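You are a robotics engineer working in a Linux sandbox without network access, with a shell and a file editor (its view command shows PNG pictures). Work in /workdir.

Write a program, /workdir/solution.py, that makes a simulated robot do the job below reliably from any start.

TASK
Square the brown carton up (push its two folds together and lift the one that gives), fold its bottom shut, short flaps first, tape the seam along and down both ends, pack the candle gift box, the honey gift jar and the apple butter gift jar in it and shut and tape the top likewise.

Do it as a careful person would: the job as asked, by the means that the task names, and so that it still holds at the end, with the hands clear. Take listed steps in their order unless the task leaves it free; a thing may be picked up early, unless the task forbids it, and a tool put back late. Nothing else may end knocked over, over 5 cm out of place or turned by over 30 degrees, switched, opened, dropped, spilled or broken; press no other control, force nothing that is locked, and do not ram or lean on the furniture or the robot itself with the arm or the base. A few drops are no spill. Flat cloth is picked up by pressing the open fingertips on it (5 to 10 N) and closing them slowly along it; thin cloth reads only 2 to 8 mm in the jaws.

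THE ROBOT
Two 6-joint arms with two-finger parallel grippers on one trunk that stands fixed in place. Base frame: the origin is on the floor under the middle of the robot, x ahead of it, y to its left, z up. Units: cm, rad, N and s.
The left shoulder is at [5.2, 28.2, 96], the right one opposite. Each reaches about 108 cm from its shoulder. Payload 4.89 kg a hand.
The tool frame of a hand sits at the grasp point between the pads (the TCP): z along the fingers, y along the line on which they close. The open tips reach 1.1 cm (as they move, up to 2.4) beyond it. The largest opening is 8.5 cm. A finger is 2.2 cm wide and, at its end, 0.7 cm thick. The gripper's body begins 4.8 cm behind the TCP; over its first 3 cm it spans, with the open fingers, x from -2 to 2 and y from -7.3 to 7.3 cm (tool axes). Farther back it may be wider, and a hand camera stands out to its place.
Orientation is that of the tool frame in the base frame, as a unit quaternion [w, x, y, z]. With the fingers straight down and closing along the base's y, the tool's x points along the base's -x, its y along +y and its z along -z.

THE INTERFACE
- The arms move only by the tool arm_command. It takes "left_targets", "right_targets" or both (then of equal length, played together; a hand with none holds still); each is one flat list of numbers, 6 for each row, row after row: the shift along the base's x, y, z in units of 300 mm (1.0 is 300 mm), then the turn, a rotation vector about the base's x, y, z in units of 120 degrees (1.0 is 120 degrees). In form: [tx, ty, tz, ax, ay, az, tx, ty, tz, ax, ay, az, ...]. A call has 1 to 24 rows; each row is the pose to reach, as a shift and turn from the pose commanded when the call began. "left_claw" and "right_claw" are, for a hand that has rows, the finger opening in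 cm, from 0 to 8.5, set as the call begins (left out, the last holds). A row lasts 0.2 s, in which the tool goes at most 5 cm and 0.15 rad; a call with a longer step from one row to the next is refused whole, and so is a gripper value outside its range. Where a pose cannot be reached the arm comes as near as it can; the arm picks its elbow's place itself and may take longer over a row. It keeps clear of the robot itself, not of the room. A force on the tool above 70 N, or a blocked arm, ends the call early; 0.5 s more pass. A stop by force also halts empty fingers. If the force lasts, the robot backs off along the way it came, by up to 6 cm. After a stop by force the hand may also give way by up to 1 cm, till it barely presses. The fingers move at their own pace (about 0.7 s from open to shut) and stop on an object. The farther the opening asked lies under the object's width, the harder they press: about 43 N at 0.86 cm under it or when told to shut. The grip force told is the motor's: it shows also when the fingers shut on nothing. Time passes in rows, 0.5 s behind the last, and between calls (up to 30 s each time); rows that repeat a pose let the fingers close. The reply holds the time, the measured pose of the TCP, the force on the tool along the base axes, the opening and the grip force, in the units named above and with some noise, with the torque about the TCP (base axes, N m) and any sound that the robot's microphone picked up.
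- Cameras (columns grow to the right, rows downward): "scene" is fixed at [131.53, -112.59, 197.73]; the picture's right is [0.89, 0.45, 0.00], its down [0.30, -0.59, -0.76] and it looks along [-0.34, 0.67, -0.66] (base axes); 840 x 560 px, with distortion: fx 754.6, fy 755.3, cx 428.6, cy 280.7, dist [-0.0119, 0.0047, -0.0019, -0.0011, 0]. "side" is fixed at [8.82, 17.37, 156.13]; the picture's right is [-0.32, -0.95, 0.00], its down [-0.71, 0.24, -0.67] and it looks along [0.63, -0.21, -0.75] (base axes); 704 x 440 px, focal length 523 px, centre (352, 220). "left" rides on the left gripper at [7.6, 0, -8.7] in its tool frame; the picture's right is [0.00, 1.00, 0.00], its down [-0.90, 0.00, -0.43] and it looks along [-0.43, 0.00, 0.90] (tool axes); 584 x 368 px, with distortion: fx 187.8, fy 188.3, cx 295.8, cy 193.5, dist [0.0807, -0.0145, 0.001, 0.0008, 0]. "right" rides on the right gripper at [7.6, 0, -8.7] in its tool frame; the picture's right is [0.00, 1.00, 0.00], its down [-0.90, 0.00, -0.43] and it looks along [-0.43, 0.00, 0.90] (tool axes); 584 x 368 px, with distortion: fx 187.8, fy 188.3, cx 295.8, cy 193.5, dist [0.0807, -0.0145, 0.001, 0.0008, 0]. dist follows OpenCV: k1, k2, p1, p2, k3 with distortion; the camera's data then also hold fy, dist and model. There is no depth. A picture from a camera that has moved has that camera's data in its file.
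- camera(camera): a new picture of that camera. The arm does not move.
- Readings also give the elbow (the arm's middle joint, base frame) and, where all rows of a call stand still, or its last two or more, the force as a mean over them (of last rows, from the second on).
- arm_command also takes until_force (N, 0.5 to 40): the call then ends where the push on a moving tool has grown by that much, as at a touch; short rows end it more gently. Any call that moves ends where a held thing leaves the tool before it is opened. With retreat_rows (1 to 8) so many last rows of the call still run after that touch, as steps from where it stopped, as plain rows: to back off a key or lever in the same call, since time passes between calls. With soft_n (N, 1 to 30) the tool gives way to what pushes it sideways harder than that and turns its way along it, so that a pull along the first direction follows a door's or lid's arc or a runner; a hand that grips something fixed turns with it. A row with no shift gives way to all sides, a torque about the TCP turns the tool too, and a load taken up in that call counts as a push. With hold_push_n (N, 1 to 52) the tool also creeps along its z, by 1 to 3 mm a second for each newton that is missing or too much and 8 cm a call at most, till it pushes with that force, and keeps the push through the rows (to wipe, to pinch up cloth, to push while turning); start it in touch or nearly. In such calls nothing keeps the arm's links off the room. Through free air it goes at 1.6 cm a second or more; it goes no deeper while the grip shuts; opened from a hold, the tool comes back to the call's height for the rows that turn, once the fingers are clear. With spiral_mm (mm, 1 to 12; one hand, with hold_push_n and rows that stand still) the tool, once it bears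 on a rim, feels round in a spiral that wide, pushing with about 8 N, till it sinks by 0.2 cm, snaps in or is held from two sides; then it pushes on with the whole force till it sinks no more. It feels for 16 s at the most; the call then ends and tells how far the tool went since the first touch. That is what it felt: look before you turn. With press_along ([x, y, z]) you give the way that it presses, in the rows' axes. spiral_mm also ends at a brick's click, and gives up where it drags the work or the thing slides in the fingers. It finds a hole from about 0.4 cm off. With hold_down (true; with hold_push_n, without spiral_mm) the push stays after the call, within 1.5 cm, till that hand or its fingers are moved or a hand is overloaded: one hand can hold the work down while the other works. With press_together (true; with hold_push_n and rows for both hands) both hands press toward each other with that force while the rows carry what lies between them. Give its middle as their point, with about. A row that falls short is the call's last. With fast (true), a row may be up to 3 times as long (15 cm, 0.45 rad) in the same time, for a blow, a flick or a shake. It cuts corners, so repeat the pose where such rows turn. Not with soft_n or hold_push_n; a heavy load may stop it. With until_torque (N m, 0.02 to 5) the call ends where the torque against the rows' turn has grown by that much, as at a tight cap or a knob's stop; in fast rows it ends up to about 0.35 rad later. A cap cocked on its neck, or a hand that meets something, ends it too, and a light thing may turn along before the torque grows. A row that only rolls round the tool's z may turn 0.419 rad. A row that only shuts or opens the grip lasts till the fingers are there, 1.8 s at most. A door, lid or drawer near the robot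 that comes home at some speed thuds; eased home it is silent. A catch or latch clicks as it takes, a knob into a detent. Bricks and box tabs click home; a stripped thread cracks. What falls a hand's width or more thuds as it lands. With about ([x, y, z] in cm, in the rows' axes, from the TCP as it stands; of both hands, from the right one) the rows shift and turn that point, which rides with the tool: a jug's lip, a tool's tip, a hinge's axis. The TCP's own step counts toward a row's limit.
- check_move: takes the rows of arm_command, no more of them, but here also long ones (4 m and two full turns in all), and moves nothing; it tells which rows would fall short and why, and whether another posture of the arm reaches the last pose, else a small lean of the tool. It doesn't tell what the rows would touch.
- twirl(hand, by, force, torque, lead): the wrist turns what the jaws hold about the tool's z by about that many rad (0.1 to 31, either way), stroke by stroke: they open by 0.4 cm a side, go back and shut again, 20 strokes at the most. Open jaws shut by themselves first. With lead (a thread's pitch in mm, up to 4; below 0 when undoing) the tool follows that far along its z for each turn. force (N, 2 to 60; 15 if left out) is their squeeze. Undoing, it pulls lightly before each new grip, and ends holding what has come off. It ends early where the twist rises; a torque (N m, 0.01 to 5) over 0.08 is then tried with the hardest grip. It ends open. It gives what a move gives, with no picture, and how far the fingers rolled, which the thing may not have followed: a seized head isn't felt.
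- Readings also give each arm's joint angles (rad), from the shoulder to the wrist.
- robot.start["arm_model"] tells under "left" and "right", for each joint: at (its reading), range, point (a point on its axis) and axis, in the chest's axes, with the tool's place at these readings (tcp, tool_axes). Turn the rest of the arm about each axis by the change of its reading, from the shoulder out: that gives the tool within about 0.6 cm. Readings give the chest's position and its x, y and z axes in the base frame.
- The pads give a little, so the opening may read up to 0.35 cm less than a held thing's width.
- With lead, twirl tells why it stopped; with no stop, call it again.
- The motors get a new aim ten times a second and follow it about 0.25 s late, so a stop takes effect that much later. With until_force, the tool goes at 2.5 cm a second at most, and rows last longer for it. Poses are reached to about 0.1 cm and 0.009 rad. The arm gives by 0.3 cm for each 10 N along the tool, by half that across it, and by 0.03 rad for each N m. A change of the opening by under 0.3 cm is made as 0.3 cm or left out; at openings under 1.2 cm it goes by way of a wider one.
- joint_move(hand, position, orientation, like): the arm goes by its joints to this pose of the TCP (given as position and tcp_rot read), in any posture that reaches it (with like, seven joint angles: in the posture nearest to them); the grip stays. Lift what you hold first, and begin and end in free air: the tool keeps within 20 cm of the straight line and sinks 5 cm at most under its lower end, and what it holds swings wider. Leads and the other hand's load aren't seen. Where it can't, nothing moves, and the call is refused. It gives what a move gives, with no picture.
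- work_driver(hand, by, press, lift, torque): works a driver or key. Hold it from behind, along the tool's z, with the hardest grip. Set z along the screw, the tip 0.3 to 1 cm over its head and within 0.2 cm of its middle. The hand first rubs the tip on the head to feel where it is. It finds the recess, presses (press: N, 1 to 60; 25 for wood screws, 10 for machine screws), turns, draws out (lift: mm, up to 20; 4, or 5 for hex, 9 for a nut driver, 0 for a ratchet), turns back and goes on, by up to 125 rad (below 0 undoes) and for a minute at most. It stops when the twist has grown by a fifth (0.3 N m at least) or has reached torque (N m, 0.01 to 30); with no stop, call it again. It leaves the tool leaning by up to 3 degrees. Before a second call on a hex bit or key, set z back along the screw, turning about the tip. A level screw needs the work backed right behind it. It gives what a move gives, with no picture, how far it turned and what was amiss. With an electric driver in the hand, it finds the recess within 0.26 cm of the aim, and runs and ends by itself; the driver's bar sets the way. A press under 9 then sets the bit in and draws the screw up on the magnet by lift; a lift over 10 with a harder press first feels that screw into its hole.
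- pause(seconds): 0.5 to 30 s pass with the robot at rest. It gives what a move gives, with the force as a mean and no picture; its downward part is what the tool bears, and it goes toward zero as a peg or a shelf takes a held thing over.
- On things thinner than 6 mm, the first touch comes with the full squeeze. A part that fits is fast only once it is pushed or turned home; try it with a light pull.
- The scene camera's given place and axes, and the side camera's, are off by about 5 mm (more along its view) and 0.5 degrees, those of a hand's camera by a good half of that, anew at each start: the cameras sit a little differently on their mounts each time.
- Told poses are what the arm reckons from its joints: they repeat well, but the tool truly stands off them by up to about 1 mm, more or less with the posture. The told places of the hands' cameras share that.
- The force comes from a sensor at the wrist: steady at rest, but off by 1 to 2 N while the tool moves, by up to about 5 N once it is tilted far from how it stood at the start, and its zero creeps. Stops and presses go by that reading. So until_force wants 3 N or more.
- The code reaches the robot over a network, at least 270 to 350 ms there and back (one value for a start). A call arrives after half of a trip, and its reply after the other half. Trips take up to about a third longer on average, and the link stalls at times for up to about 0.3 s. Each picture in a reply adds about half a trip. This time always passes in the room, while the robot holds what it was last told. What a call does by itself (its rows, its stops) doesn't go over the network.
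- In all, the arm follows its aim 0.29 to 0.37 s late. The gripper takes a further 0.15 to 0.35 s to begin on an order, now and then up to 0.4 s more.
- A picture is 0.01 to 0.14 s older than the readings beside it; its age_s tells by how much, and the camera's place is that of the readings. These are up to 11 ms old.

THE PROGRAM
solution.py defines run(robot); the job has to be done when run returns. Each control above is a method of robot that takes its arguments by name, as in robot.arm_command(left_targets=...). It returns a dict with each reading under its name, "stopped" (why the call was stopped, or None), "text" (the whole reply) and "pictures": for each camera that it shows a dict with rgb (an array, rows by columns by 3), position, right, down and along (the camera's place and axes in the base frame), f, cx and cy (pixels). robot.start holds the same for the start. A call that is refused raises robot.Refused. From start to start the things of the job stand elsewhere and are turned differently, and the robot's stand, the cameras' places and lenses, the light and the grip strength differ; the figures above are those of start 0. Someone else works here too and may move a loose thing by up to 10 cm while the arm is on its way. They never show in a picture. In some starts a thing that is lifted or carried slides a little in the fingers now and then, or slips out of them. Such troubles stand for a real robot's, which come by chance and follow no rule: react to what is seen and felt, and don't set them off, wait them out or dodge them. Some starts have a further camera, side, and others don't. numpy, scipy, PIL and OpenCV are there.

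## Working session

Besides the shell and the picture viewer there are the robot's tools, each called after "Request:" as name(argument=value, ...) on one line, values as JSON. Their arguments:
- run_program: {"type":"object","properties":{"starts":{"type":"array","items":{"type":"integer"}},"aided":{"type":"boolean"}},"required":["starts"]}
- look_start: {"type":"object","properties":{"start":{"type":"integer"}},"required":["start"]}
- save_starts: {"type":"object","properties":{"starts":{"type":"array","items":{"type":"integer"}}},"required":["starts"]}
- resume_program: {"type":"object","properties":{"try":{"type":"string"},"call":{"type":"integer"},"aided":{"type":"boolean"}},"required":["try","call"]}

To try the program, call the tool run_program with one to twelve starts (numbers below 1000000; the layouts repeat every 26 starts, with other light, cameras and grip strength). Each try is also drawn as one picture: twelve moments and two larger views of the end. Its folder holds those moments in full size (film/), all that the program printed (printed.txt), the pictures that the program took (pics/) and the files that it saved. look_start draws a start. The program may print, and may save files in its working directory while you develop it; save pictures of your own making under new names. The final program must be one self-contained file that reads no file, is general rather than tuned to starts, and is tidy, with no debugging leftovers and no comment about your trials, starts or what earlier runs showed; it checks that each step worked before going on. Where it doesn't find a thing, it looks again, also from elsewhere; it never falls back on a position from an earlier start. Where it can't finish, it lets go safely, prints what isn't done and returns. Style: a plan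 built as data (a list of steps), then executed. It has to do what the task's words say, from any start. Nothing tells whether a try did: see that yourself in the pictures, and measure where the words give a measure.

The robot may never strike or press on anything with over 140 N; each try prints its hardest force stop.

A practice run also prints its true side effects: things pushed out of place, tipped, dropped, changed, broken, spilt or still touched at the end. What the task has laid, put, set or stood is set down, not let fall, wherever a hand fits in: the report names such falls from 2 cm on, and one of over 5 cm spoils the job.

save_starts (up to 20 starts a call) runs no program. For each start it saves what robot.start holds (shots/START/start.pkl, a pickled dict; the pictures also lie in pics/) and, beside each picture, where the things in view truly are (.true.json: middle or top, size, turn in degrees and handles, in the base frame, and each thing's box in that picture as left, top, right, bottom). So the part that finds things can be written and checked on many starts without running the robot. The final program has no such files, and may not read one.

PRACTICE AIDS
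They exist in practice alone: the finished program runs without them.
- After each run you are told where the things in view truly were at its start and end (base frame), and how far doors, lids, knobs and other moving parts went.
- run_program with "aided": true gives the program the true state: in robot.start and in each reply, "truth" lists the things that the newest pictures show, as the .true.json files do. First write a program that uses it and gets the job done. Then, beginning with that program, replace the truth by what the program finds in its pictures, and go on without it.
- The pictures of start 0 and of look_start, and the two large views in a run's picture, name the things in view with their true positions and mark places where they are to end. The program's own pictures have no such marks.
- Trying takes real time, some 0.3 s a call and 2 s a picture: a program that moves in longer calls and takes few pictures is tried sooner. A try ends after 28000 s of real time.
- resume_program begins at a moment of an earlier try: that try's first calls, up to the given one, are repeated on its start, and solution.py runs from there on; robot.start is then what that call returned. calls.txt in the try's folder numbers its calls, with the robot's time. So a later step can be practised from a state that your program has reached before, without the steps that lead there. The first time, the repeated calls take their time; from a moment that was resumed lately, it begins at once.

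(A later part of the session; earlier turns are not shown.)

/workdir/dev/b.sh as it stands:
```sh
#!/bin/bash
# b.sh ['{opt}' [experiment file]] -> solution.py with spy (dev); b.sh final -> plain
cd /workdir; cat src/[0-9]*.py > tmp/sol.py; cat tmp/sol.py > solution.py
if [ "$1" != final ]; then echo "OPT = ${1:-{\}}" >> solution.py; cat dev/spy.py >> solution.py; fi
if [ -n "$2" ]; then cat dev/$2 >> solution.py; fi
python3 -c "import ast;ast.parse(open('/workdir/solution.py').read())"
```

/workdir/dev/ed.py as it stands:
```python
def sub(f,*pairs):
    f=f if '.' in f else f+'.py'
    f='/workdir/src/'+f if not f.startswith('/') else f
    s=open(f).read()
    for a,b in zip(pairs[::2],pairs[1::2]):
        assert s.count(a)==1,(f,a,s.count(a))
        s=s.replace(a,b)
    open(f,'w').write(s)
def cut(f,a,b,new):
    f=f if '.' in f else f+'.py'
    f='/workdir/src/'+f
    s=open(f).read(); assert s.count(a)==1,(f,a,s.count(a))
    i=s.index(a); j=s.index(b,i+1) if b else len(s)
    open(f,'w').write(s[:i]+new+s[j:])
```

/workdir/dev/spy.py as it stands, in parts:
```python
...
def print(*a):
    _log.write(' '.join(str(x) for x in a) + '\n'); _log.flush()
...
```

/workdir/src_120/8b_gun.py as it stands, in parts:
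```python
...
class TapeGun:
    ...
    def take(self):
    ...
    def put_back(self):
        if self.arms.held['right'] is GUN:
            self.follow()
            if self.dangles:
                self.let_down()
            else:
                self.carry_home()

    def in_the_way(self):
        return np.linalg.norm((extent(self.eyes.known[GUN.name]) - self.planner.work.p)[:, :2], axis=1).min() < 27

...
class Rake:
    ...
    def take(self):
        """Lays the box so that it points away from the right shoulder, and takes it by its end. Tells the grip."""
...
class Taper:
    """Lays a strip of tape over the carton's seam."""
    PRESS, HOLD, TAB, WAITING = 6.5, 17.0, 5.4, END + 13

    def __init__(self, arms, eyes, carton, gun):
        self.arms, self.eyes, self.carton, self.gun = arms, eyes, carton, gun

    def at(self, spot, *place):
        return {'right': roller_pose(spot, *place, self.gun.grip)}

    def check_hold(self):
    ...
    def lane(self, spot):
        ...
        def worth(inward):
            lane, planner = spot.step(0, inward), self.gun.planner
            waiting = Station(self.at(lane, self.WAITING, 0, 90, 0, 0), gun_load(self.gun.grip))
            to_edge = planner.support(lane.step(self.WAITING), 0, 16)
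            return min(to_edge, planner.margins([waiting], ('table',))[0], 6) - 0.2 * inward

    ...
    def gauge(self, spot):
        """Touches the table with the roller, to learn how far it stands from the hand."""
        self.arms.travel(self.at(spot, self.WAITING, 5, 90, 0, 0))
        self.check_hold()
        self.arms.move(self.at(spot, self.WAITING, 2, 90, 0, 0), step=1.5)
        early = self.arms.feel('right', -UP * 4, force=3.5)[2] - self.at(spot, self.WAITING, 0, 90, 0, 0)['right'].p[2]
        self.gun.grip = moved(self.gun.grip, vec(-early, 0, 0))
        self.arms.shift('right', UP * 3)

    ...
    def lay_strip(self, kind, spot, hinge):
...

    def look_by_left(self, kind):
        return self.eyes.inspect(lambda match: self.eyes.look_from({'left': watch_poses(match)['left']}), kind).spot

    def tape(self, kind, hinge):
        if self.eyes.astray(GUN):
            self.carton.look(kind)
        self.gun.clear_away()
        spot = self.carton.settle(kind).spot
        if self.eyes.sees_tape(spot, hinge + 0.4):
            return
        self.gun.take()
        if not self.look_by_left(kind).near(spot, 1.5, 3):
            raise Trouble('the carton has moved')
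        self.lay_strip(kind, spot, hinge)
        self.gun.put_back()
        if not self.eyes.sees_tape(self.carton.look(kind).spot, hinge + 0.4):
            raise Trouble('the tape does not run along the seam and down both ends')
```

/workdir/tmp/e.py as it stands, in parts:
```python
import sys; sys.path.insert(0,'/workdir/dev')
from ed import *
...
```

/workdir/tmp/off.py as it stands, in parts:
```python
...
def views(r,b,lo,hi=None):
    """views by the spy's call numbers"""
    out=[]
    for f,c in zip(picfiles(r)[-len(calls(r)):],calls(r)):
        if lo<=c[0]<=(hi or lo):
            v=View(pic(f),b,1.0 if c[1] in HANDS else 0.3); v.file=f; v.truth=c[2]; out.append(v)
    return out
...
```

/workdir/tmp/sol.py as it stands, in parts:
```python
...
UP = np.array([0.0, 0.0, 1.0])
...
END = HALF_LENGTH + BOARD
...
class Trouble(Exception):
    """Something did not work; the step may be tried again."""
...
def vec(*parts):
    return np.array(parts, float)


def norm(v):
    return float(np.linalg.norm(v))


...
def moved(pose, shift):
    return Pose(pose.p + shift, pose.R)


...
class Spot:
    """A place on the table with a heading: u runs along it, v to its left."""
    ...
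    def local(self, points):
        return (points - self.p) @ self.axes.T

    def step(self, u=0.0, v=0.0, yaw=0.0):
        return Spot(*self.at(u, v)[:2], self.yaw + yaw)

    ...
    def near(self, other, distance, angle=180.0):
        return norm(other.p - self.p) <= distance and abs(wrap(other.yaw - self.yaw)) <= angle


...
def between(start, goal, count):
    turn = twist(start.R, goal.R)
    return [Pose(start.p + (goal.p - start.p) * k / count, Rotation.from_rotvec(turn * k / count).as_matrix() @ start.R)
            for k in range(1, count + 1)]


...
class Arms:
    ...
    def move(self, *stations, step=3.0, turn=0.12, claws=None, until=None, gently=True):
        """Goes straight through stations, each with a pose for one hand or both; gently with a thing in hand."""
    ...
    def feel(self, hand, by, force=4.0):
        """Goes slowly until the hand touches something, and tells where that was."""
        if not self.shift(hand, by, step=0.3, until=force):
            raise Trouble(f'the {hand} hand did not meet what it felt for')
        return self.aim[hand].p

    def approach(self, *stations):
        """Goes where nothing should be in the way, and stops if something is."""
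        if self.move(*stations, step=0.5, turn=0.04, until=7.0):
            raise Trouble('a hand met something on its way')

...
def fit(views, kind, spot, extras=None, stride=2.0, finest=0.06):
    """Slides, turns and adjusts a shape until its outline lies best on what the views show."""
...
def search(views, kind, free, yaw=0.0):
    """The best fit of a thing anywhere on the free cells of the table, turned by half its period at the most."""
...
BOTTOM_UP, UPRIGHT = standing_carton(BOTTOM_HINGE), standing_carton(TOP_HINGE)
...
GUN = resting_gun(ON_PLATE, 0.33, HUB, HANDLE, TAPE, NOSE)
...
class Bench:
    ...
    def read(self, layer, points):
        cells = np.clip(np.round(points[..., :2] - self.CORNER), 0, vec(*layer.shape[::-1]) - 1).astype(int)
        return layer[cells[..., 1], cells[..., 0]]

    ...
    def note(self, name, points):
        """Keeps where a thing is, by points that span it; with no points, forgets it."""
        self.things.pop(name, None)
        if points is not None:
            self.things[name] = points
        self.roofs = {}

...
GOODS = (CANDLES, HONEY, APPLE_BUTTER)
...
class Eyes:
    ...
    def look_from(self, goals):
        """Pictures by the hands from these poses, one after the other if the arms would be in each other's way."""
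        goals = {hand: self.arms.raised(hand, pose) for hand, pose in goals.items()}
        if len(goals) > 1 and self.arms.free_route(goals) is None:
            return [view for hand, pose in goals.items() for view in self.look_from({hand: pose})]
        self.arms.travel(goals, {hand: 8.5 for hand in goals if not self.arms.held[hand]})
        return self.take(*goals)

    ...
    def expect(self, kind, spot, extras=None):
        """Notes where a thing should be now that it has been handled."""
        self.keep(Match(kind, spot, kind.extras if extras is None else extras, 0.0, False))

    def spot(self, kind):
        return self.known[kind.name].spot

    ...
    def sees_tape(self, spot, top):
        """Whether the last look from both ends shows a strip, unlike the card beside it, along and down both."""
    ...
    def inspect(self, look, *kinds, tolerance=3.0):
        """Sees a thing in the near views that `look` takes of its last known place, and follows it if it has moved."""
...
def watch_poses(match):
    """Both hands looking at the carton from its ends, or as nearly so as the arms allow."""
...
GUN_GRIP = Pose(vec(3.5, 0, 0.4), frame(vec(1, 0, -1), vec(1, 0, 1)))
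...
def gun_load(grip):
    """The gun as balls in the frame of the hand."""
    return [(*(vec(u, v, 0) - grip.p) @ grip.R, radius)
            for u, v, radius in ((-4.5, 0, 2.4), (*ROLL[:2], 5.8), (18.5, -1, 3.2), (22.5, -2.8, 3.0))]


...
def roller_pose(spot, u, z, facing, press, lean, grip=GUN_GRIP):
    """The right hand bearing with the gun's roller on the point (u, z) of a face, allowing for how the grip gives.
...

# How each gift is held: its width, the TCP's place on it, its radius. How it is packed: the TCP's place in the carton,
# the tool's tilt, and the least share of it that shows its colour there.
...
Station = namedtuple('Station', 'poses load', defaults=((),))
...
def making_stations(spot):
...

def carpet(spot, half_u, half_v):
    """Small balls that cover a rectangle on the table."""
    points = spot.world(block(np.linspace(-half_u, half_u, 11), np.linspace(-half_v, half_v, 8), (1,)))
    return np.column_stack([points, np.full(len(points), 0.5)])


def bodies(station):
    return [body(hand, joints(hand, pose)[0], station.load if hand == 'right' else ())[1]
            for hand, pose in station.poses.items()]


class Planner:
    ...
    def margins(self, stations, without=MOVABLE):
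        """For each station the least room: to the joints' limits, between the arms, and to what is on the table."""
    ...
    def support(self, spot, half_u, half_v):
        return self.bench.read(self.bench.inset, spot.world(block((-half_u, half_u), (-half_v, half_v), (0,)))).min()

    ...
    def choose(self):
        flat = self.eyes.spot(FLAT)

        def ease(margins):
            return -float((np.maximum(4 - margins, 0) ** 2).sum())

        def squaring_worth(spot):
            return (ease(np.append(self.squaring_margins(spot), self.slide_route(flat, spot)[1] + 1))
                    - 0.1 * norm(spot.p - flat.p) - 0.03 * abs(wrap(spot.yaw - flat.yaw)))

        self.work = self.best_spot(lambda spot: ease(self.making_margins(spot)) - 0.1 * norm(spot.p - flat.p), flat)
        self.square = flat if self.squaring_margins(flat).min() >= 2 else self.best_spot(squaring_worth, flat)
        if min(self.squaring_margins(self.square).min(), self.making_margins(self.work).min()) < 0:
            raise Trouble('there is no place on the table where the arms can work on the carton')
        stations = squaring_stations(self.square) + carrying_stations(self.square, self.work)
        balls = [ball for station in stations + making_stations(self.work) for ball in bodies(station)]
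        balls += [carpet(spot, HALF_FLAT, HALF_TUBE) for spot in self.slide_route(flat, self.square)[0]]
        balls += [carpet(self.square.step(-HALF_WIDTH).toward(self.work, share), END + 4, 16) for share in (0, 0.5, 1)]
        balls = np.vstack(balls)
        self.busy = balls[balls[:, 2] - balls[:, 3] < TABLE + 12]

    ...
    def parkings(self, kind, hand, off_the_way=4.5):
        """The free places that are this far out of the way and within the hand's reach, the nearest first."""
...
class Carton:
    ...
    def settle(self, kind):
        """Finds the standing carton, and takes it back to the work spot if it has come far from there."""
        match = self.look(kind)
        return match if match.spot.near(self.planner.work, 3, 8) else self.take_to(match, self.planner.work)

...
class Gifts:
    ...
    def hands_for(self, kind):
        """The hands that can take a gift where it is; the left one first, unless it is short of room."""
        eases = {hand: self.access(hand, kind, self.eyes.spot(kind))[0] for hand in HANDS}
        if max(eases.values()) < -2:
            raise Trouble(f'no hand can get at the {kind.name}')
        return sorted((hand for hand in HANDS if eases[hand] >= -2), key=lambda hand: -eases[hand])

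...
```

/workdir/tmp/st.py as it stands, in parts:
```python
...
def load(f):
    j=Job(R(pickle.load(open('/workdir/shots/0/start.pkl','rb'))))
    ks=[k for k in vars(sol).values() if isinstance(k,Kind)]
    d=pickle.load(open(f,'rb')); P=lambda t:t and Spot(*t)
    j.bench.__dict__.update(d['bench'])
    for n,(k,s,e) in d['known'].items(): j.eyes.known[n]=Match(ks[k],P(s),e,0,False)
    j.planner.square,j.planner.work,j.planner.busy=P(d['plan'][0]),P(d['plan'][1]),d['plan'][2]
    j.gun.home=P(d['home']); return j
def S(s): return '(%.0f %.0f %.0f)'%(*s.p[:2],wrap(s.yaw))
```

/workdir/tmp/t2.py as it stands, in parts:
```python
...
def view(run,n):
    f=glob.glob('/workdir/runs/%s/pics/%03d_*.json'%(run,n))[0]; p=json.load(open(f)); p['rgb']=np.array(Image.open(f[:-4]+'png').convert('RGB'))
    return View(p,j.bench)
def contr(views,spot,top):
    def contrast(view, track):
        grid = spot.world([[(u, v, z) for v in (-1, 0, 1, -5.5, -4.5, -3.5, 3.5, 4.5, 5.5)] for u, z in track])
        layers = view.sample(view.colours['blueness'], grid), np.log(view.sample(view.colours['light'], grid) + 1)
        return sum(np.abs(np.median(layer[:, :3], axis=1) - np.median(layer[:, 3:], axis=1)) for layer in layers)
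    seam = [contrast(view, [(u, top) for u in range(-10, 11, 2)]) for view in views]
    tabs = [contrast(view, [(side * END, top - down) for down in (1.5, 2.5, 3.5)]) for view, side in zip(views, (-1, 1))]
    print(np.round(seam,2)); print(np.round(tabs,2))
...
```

```bash
cd /workdir && python3 - <<'E'
import glob,re,numpy as np
out=[]
for f in sorted(glob.glob('runs/*/forces.txt')):
    L=open(f).read().split('\n')
    for i,l in enumerate(L):
        if 'gauge.feel' in l and 'gauge' in L[i-1]:
            z=lambda s:float(re.search(r' r \[([^\]]*)\]',s)[1].split()[2])
            out.append((round(z(l)-z(L[i-1])+2,1),f.split('/')[1]))
a=np.array([o[0] for o in out]); print(len(a),np.percentile(a,[0,1,5,50,95,99,100])); print([o for o in out if abs(o[0])>0.9])
E
python3 - <<'E'
import sys; sys.path.insert(0,'/workdir/dev')
from ed import *
sub('6_poses','''# How each gift is held:''','''# How far from the carton's middle the gun waits, low over the table, while the flaps are shut.
WAITING = END + 13


def waiting_station(lane, grip=GUN_GRIP):
    return Station({'right': roller_pose(lane, WAITING, 0, 90, 0, 0, grip)}, gun_load(grip))


# How each gift is held:''')
sub('6_poses','''# How far from the carton's middle the gun waits, low over the table, while the flaps are shut.
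WAITING = END + 13


def waiting_station(lane, grip=GUN_GRIP):
    return Station({'right': roller_pose(lane, WAITING, 0, 90, 0, 0, grip)}, gun_load(grip))


''','''# How far from the carton's middle the gun waits, low over the table, while the flaps are shut.
WAITING = END + 13

''',
'''def carpet(spot''','''def waiting_station(lane, grip=GUN_GRIP):
    return Station({'right': roller_pose(lane, WAITING, 0, 90, 0, 0, grip)}, gun_load(grip))


def carpet(spot''',
'''        balls = [ball for station in stations + making_stations(self.work) for ball in bodies(station)]
''','''        stations += [*making_stations(self.work), waiting_station(self.work)]
        balls = [ball for station in stations for ball in bodies(station)]
''')
s=open('/workdir/src/8b_gun.py').read().replace('self.WAITING','WAITING'); open('/workdir/src/8b_gun.py','w').write(s)
sub('8b_gun','PRESS, HOLD, TAB, WAITING = 6.5, 17.0, 5.4, END + 13','PRESS, HOLD, TAB = 6.5, 17.0, 5.4',
'''            waiting = Station(self.at(lane, WAITING, 0, 90, 0, 0), gun_load(self.gun.grip))
            to_edge = planner.support(lane.step(WAITING), 0, 16)
            return min(to_edge, planner.margins([waiting], ('table',))[0], 6) - 0.2 * inward

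        return spot.step(0, max((0, 4, 8), key=worth))
''','''            margin = planner.margins([waiting_station(lane, self.gun.grip)], ('table',))[0]
            return min(planner.support(lane.step(WAITING), 0, 16), 6) + 10 * min(margin - 2, 0) - 0.2 * abs(inward)

        return spot.step(0, max((0, 4, 8, -4, -8), key=worth))
''',
'''        self.gun.grip = moved(self.gun.grip, vec(-early, 0, 0))
''','''        if early < 1.5:
            self.gun.grip = moved(self.gun.grip, vec(-early, 0, 0))
''',
'''"""Touches the table with the roller, to learn how far it stands from the hand."""''',
'''"""Touches the table with the roller, to learn how far it stands from the hand, unless a thing is between."""''')
cut('8b_gun','    def look_by_left','    def tape(','''    def still_there(self, match, view):
        """Whether the left hand sees the carton where it saw it in an earlier view."""
        before = fit([view], *match[:3]).spot
        now = self.eyes.inspect(lambda seen: self.eyes.look_from({'left': watch_poses(seen)['left']}), match.kind)
        return now.spot.near(before, 1.5, 3) or now.spot.near(match.spot, 1.5, 3)

''')
cut('8b_gun','        spot = self.carton.settle(kind).spot\n        if self.eyes.sees','        self.gun.put_back()\n        if not self.eyes','''        match = self.carton.settle(kind)
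        if self.eyes.sees_tape(match.spot, hinge + 0.4):
            return
        by_left = self.eyes.views[0]
        self.gun.take()
        if not self.still_there(match, by_left):
            raise Trouble('the carton has moved')
        self.lay_strip(kind, match.spot, hinge)
''')
sub('5_eyes','for u in range(-10, 11, 2)]) for view','for u in range(-8, 9, 2)]) for view')
E
dev/b.sh final; cat > tmp/t3.py <<'E'
import sys; sys.path.insert(0,'/workdir/tmp')
from st import *
import re
from multiprocessing import Pool
best={}
for d in sorted(glob.glob('/workdir/runs/*')):
    if len(glob.glob(d+'/state_*.pkl'))>=7: best[int(re.search(r'start(\d+)',d)[1])%26]=d
def one(item):
    n,d=item
    fs=sorted(glob.glob(d+'/state_*.pkl'),key=lambda f:int(f.split('_')[-1][:-4]))
    j=load(fs[1]); p=j.planner; p.choose(); o='%2d work %s '%(n,S(p.work))
    for kind in sorted(GOODS, key=lambda kind: -norm(j.eyes.spot(kind).p - p.work.p)):
        if p.in_the_way(kind):
            pl=None
            for hand in j.gifts.hands_for(kind):
                pl=next(p.parkings(kind,hand),None)
                if pl is not None: break
            o+=' %s %s->%s'%(kind.name[:3],j.eyes.spot(kind).p[:2].round(),None if pl is None else pl[:2])
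            if pl is not None: j.eyes.expect(kind,Spot(*pl[:2],j.eyes.spot(kind).yaw))
    j.eyes.expect(BOTTOM_UP,p.work,(90,90,52,52)); j.bench.note(GUN.name,None)
    lane=j.taper.lane(p.work)
    return o+' lane %.0f m %.1f'%(p.work.local(lane.p)[1],p.margins([waiting_station(lane)],('table',))[0])
with Pool(4) as P: print('\n'.join(P.map(one,sorted(best.items()))))
E
nproc; time python3 tmp/t3.py
```

```text
220 [-1.8   -1.5   -1.3   -0.4    0.     0.505  2.   ]
[(-1.0, '050_start0'), (-1.2, '052_start9'), (-1.0, '053_start0'), (-1.2, '053_start1'), (-1.2, '053_start1'), (-1.8, '053_start14'), (-1.8, '053_start14'), (-1.1, '054_start2'), (-1.1, '054_start2'), (-1.4, '054_start3'), (-1.3, '054_start3'), (-1.1, '054_start4'), (-1.3, '054_start4'), (-1.2, '054_start5'), (-1.3, '054_start5'), (-1.0, '055_start10'), (-1.1, '055_start11'), (-1.0, '055_start12'), (-1.1, '055_start13'), (-1.1, '055_start13'), (-1.5, '055_start15'), (-1.4, '055_start15'), (-1.4, '055_start9'), (-1.3, '055_start9'), (-1.3, '056_start16'), (-1.2, '056_start16'), (-1.3, '056_start17'), (-1.2, '056_start17'), (2.0, '056_start18'), (-1.4, '056_start18'), (-1.2, '056_start18'), (1.9, '056_start18'), (-1.3, '056_start18'), (-1.2, '056_start19'), (-1.2, '056_start19'), (-1.2, '056_start19'), (-1.3, '056_start19'), (-1.3, '056_start20'), (-1.1, '056_start21'), (-1.4, '056_start21'), (-1.5, '056_start22'), (-1.4, '056_start22'), (-1.2, '056_start23'), (-1.1, '056_start23'), (-1.2, '056_start24'), (-1.2, '056_start24'), (-1.1, '056_start24'), (-1.0, '062_start32'), (-1.1, '062_start32')]
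2
 0 work (66 -7 -45)  app [46. 17.]->[42. 20.] can [64. 23.]->[66. 30.] hon [60. -0.]->[52. 30.] lane 8 m 8.6
 1 work (66 -8 -45)  app [56. 10.]->[56. 22.] can [78.  7.]->[78. 22.] hon [ 52. -13.]->[36. 10.] lane 8 m 8.6
 2 work (65 -9 -45)  can [69. 11.]->[62. 24.] hon [ 56. -13.]->[36. 10.] app [65.  0.]->[78. 20.] lane 8 m 8.6
 3 work (66 -9 -44)  can [68. 12.]->[60. 24.] app [47.  0.]->[36. 10.] hon [ 62. -10.]->[86. 18.] lane 8 m 8.6
 4 work (52 -11 -48)  app [ 35. -28.]->[ 78. -22.] hon [ 48. -29.]->[82. -8.] can [ 46. -13.]->[  40. -104.] lane 0 m 4.4
 5 work (67 -6 -45)  app [51. 12.]->[42. 18.] can [67. 16.]->[52. 32.] lane 8 m 8.6
 6 work (67 -5 -45)  can [60. 24.]->[68. 36.] app [53. 15.]->[44. 24.] hon [61.  7.]->[52. 34.] lane 8 m 8.6
 7 work (68 -5 -45)  hon [54.  8.]->[58. 24.] can [78.  9.]->[88. 20.] app [65.  1.]->[72. 26.] lane 8 m 8.6
 8 work (66 -9 -44)  can [56. 15.]->[56. 24.] app [50.  2.]->[38. 12.] hon [ 52. -14.]->[70. 20.] lane 8 m 8.6
 9 work (67 -7 -45)  app [54. 17.]->[54. 24.] can [86. 11.]->[74. 28.] hon [64. 13.]->[82. 16.] lane 8 m 8.6
10 work (66 -9 -44)  hon [75.  9.]->[76. 22.] app [52.  3.]->[40. 14.] can [67.  5.]->[58. 24.] lane 8 m 8.6
11 work (66 -9 -44)  can [60. 10.]->[46. 26.] app [50. -5.]->[36. 10.] lane 8 m 8.6
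12 work (64 -11 -45)  app [44. -3.]->[34.  6.] hon [66.  3.]->[72. 16.] can [57. -8.]->[56. 22.] lane 8 m 8.6
13 work (58 -16 -53)  app [ 39. -28.]->[32. -2.] hon [ 47. -32.]->[ 82. -28.] can [ 60. -21.]->[  64. -108.] lane -8 m 3.2
14 work (67 -7 -45)  can [68. 14.]->[76. 28.] app [60. -4.]->[58. 22.] lane 8 m 8.6
15 work (67 -7 -45)  can [62. 18.]->[62. 34.] app [51. 13.]->[40. 16.] hon [52.  2.]->[46. 30.] lane 8 m 8.6
16 work (66 -7 -45)  app [45.  4.]->[46. 24.] can [66. 15.]->[72. 30.] hon [52. -3.]->[56. 32.] lane 8 m 8.6
17 work (67 -7 -45)  can [54. 16.]->[58. 26.] app [65. 10.]->[72. 22.] lane 8 m 8.6
18 work (65 -9 -45)  can [52. 15.]->[56. 24.] app [47.  2.]->[42. 22.] lane 8 m 8.6
19 work (67 -7 -45)  app [50. 13.]->[40. 16.] hon [62.  6.]->[52. 24.] lane 8 m 8.6
20 work (65 -10 -44)  can [65. 11.]->[64. 24.] hon [76.  4.]->[78. 16.] app [64. -1.]->[48. 22.] lane 4 m 8.6
21 work (67 -7 -45)  app [52.  9.]->[40. 16.] can [46.  1.]->[48. 32.] lane 8 m 8.6
22 work (65 -9 -45)  can [68. 12.]->[70. 24.] app [51.  5.]->[40. 14.] hon [61.  4.]->[58. 20.] lane 8 m 8.6
23 work (66 -9 -44)  can [45.  9.]->[52. 30.] hon [60. 11.]->[64. 22.] lane 8 m 8.6
24 work (67 -5 -45)  can [67. 25.]->[70. 28.] app [52. 14.]->[42. 18.] hon [65.  5.]->[56. 24.] lane 8 m 8.6
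25 work (66 -7 -45)  can [82. 16.]->[80. 26.] app [66.  6.]->[62. 22.] hon [63. -3.]->[40. 16.] lane 8 m 8.6
real	1m14.661s
user	2m23.082s
sys	0m0.526s
```

```bash
cd /workdir && python3 - <<'E'
import sys; sys.path.insert(0,'/workdir/dev')
from ed import *
sub('8b_gun','''        self.arms.move(self.at(spot, WAITING, 2, 90, 0, 0), step=1.5)
        early = self.arms.feel('right', -UP * 4, force=3.5)[2] - self.at(spot, WAITING, 0, 90, 0, 0)['right'].p[2]
''','''        self.arms.approach(self.at(spot, WAITING, 2, 90, 0, 0))
        early = self.arms.feel('right', -UP * 4, force=3.5)[2] - self.at(spot, WAITING, 0, 90, 0, 0)['right'].p[2]
''')
E
dev/b.sh final && python3 tmp/tidy.py && cp -r src src_123 && python3 tmp/ends2.py 121_start234 121_start235 121_start236 121_start237 121_start239 121_start24 | tail -3; cat tmp/ends2.py | head -30
```

```text
once: []
undefined: set()
long: [] lines 2439
[]
# ends2.py prefix: sheets of the bottom tape (bot.png), the top tape (top.png) and the packed gifts (in.png)
import sys,glob,json,os,cv2,numpy as np
def num(f): return int(os.path.basename(f).split('_')[0])
def pos(f): return np.array(json.load(open(f[:-4]+'.json'))['position'])
def tile(d,f,box=(20,280,170,420)):
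    im=cv2.imread(f)[box[0]:box[1],box[2]:box[3]].copy()
    cv2.putText(im,os.path.basename(d)[9:]+':'+str(num(f)),(2,14),0,.45,(0,255,255),1); return im
def sheet(name,rows,n):
    while len(rows)%n: rows.append(rows[0]*0)
    cv2.imwrite('/workdir/tmp/'+name,np.vstack([np.hstack(rows[i:i+n]) for i in range(0,len(rows),n)]))
bot,top,ins=[],[],[]
for d in [d for a in sys.argv[1:] for d in sorted(glob.glob('/workdir/runs/%s*'%a))]:
    fs=sorted(glob.glob(d+'/pics/*.png'),key=num)
    pairs=[(a,b) for a,b in zip(fs,fs[1:]) if 'left' in a[-9:] and 'right' in b[-10:] and num(b)-num(a)<=2 and abs(pos(a)[2]-pos(b)[2])<1.5 and 35<np.linalg.norm(pos(a)-pos(b))<75 and pos(a)[2]<118]
    gaps=[i for i in range(1,len(pairs)) if num(pairs[i][0])-num(pairs[i-1][0])>70 and 105.5<pos(pairs[i-1][0])[2]<110 and i>3]
    bot.append(np.hstack([tile(d,f) for f in pairs[gaps[0]]])); top.append(np.hstack([tile(d,f) for f in pairs[-1]]))
    last=[p for p in pairs if 102.6<pos(p[0])[2]<106][-1]
    ins.append(tile(d,fs[fs.index(last[0])-1],(40,300,140,460)))
sheet('bot.png',bot,3); sheet('top.png',top,3); sheet('in.png',ins,4)
```

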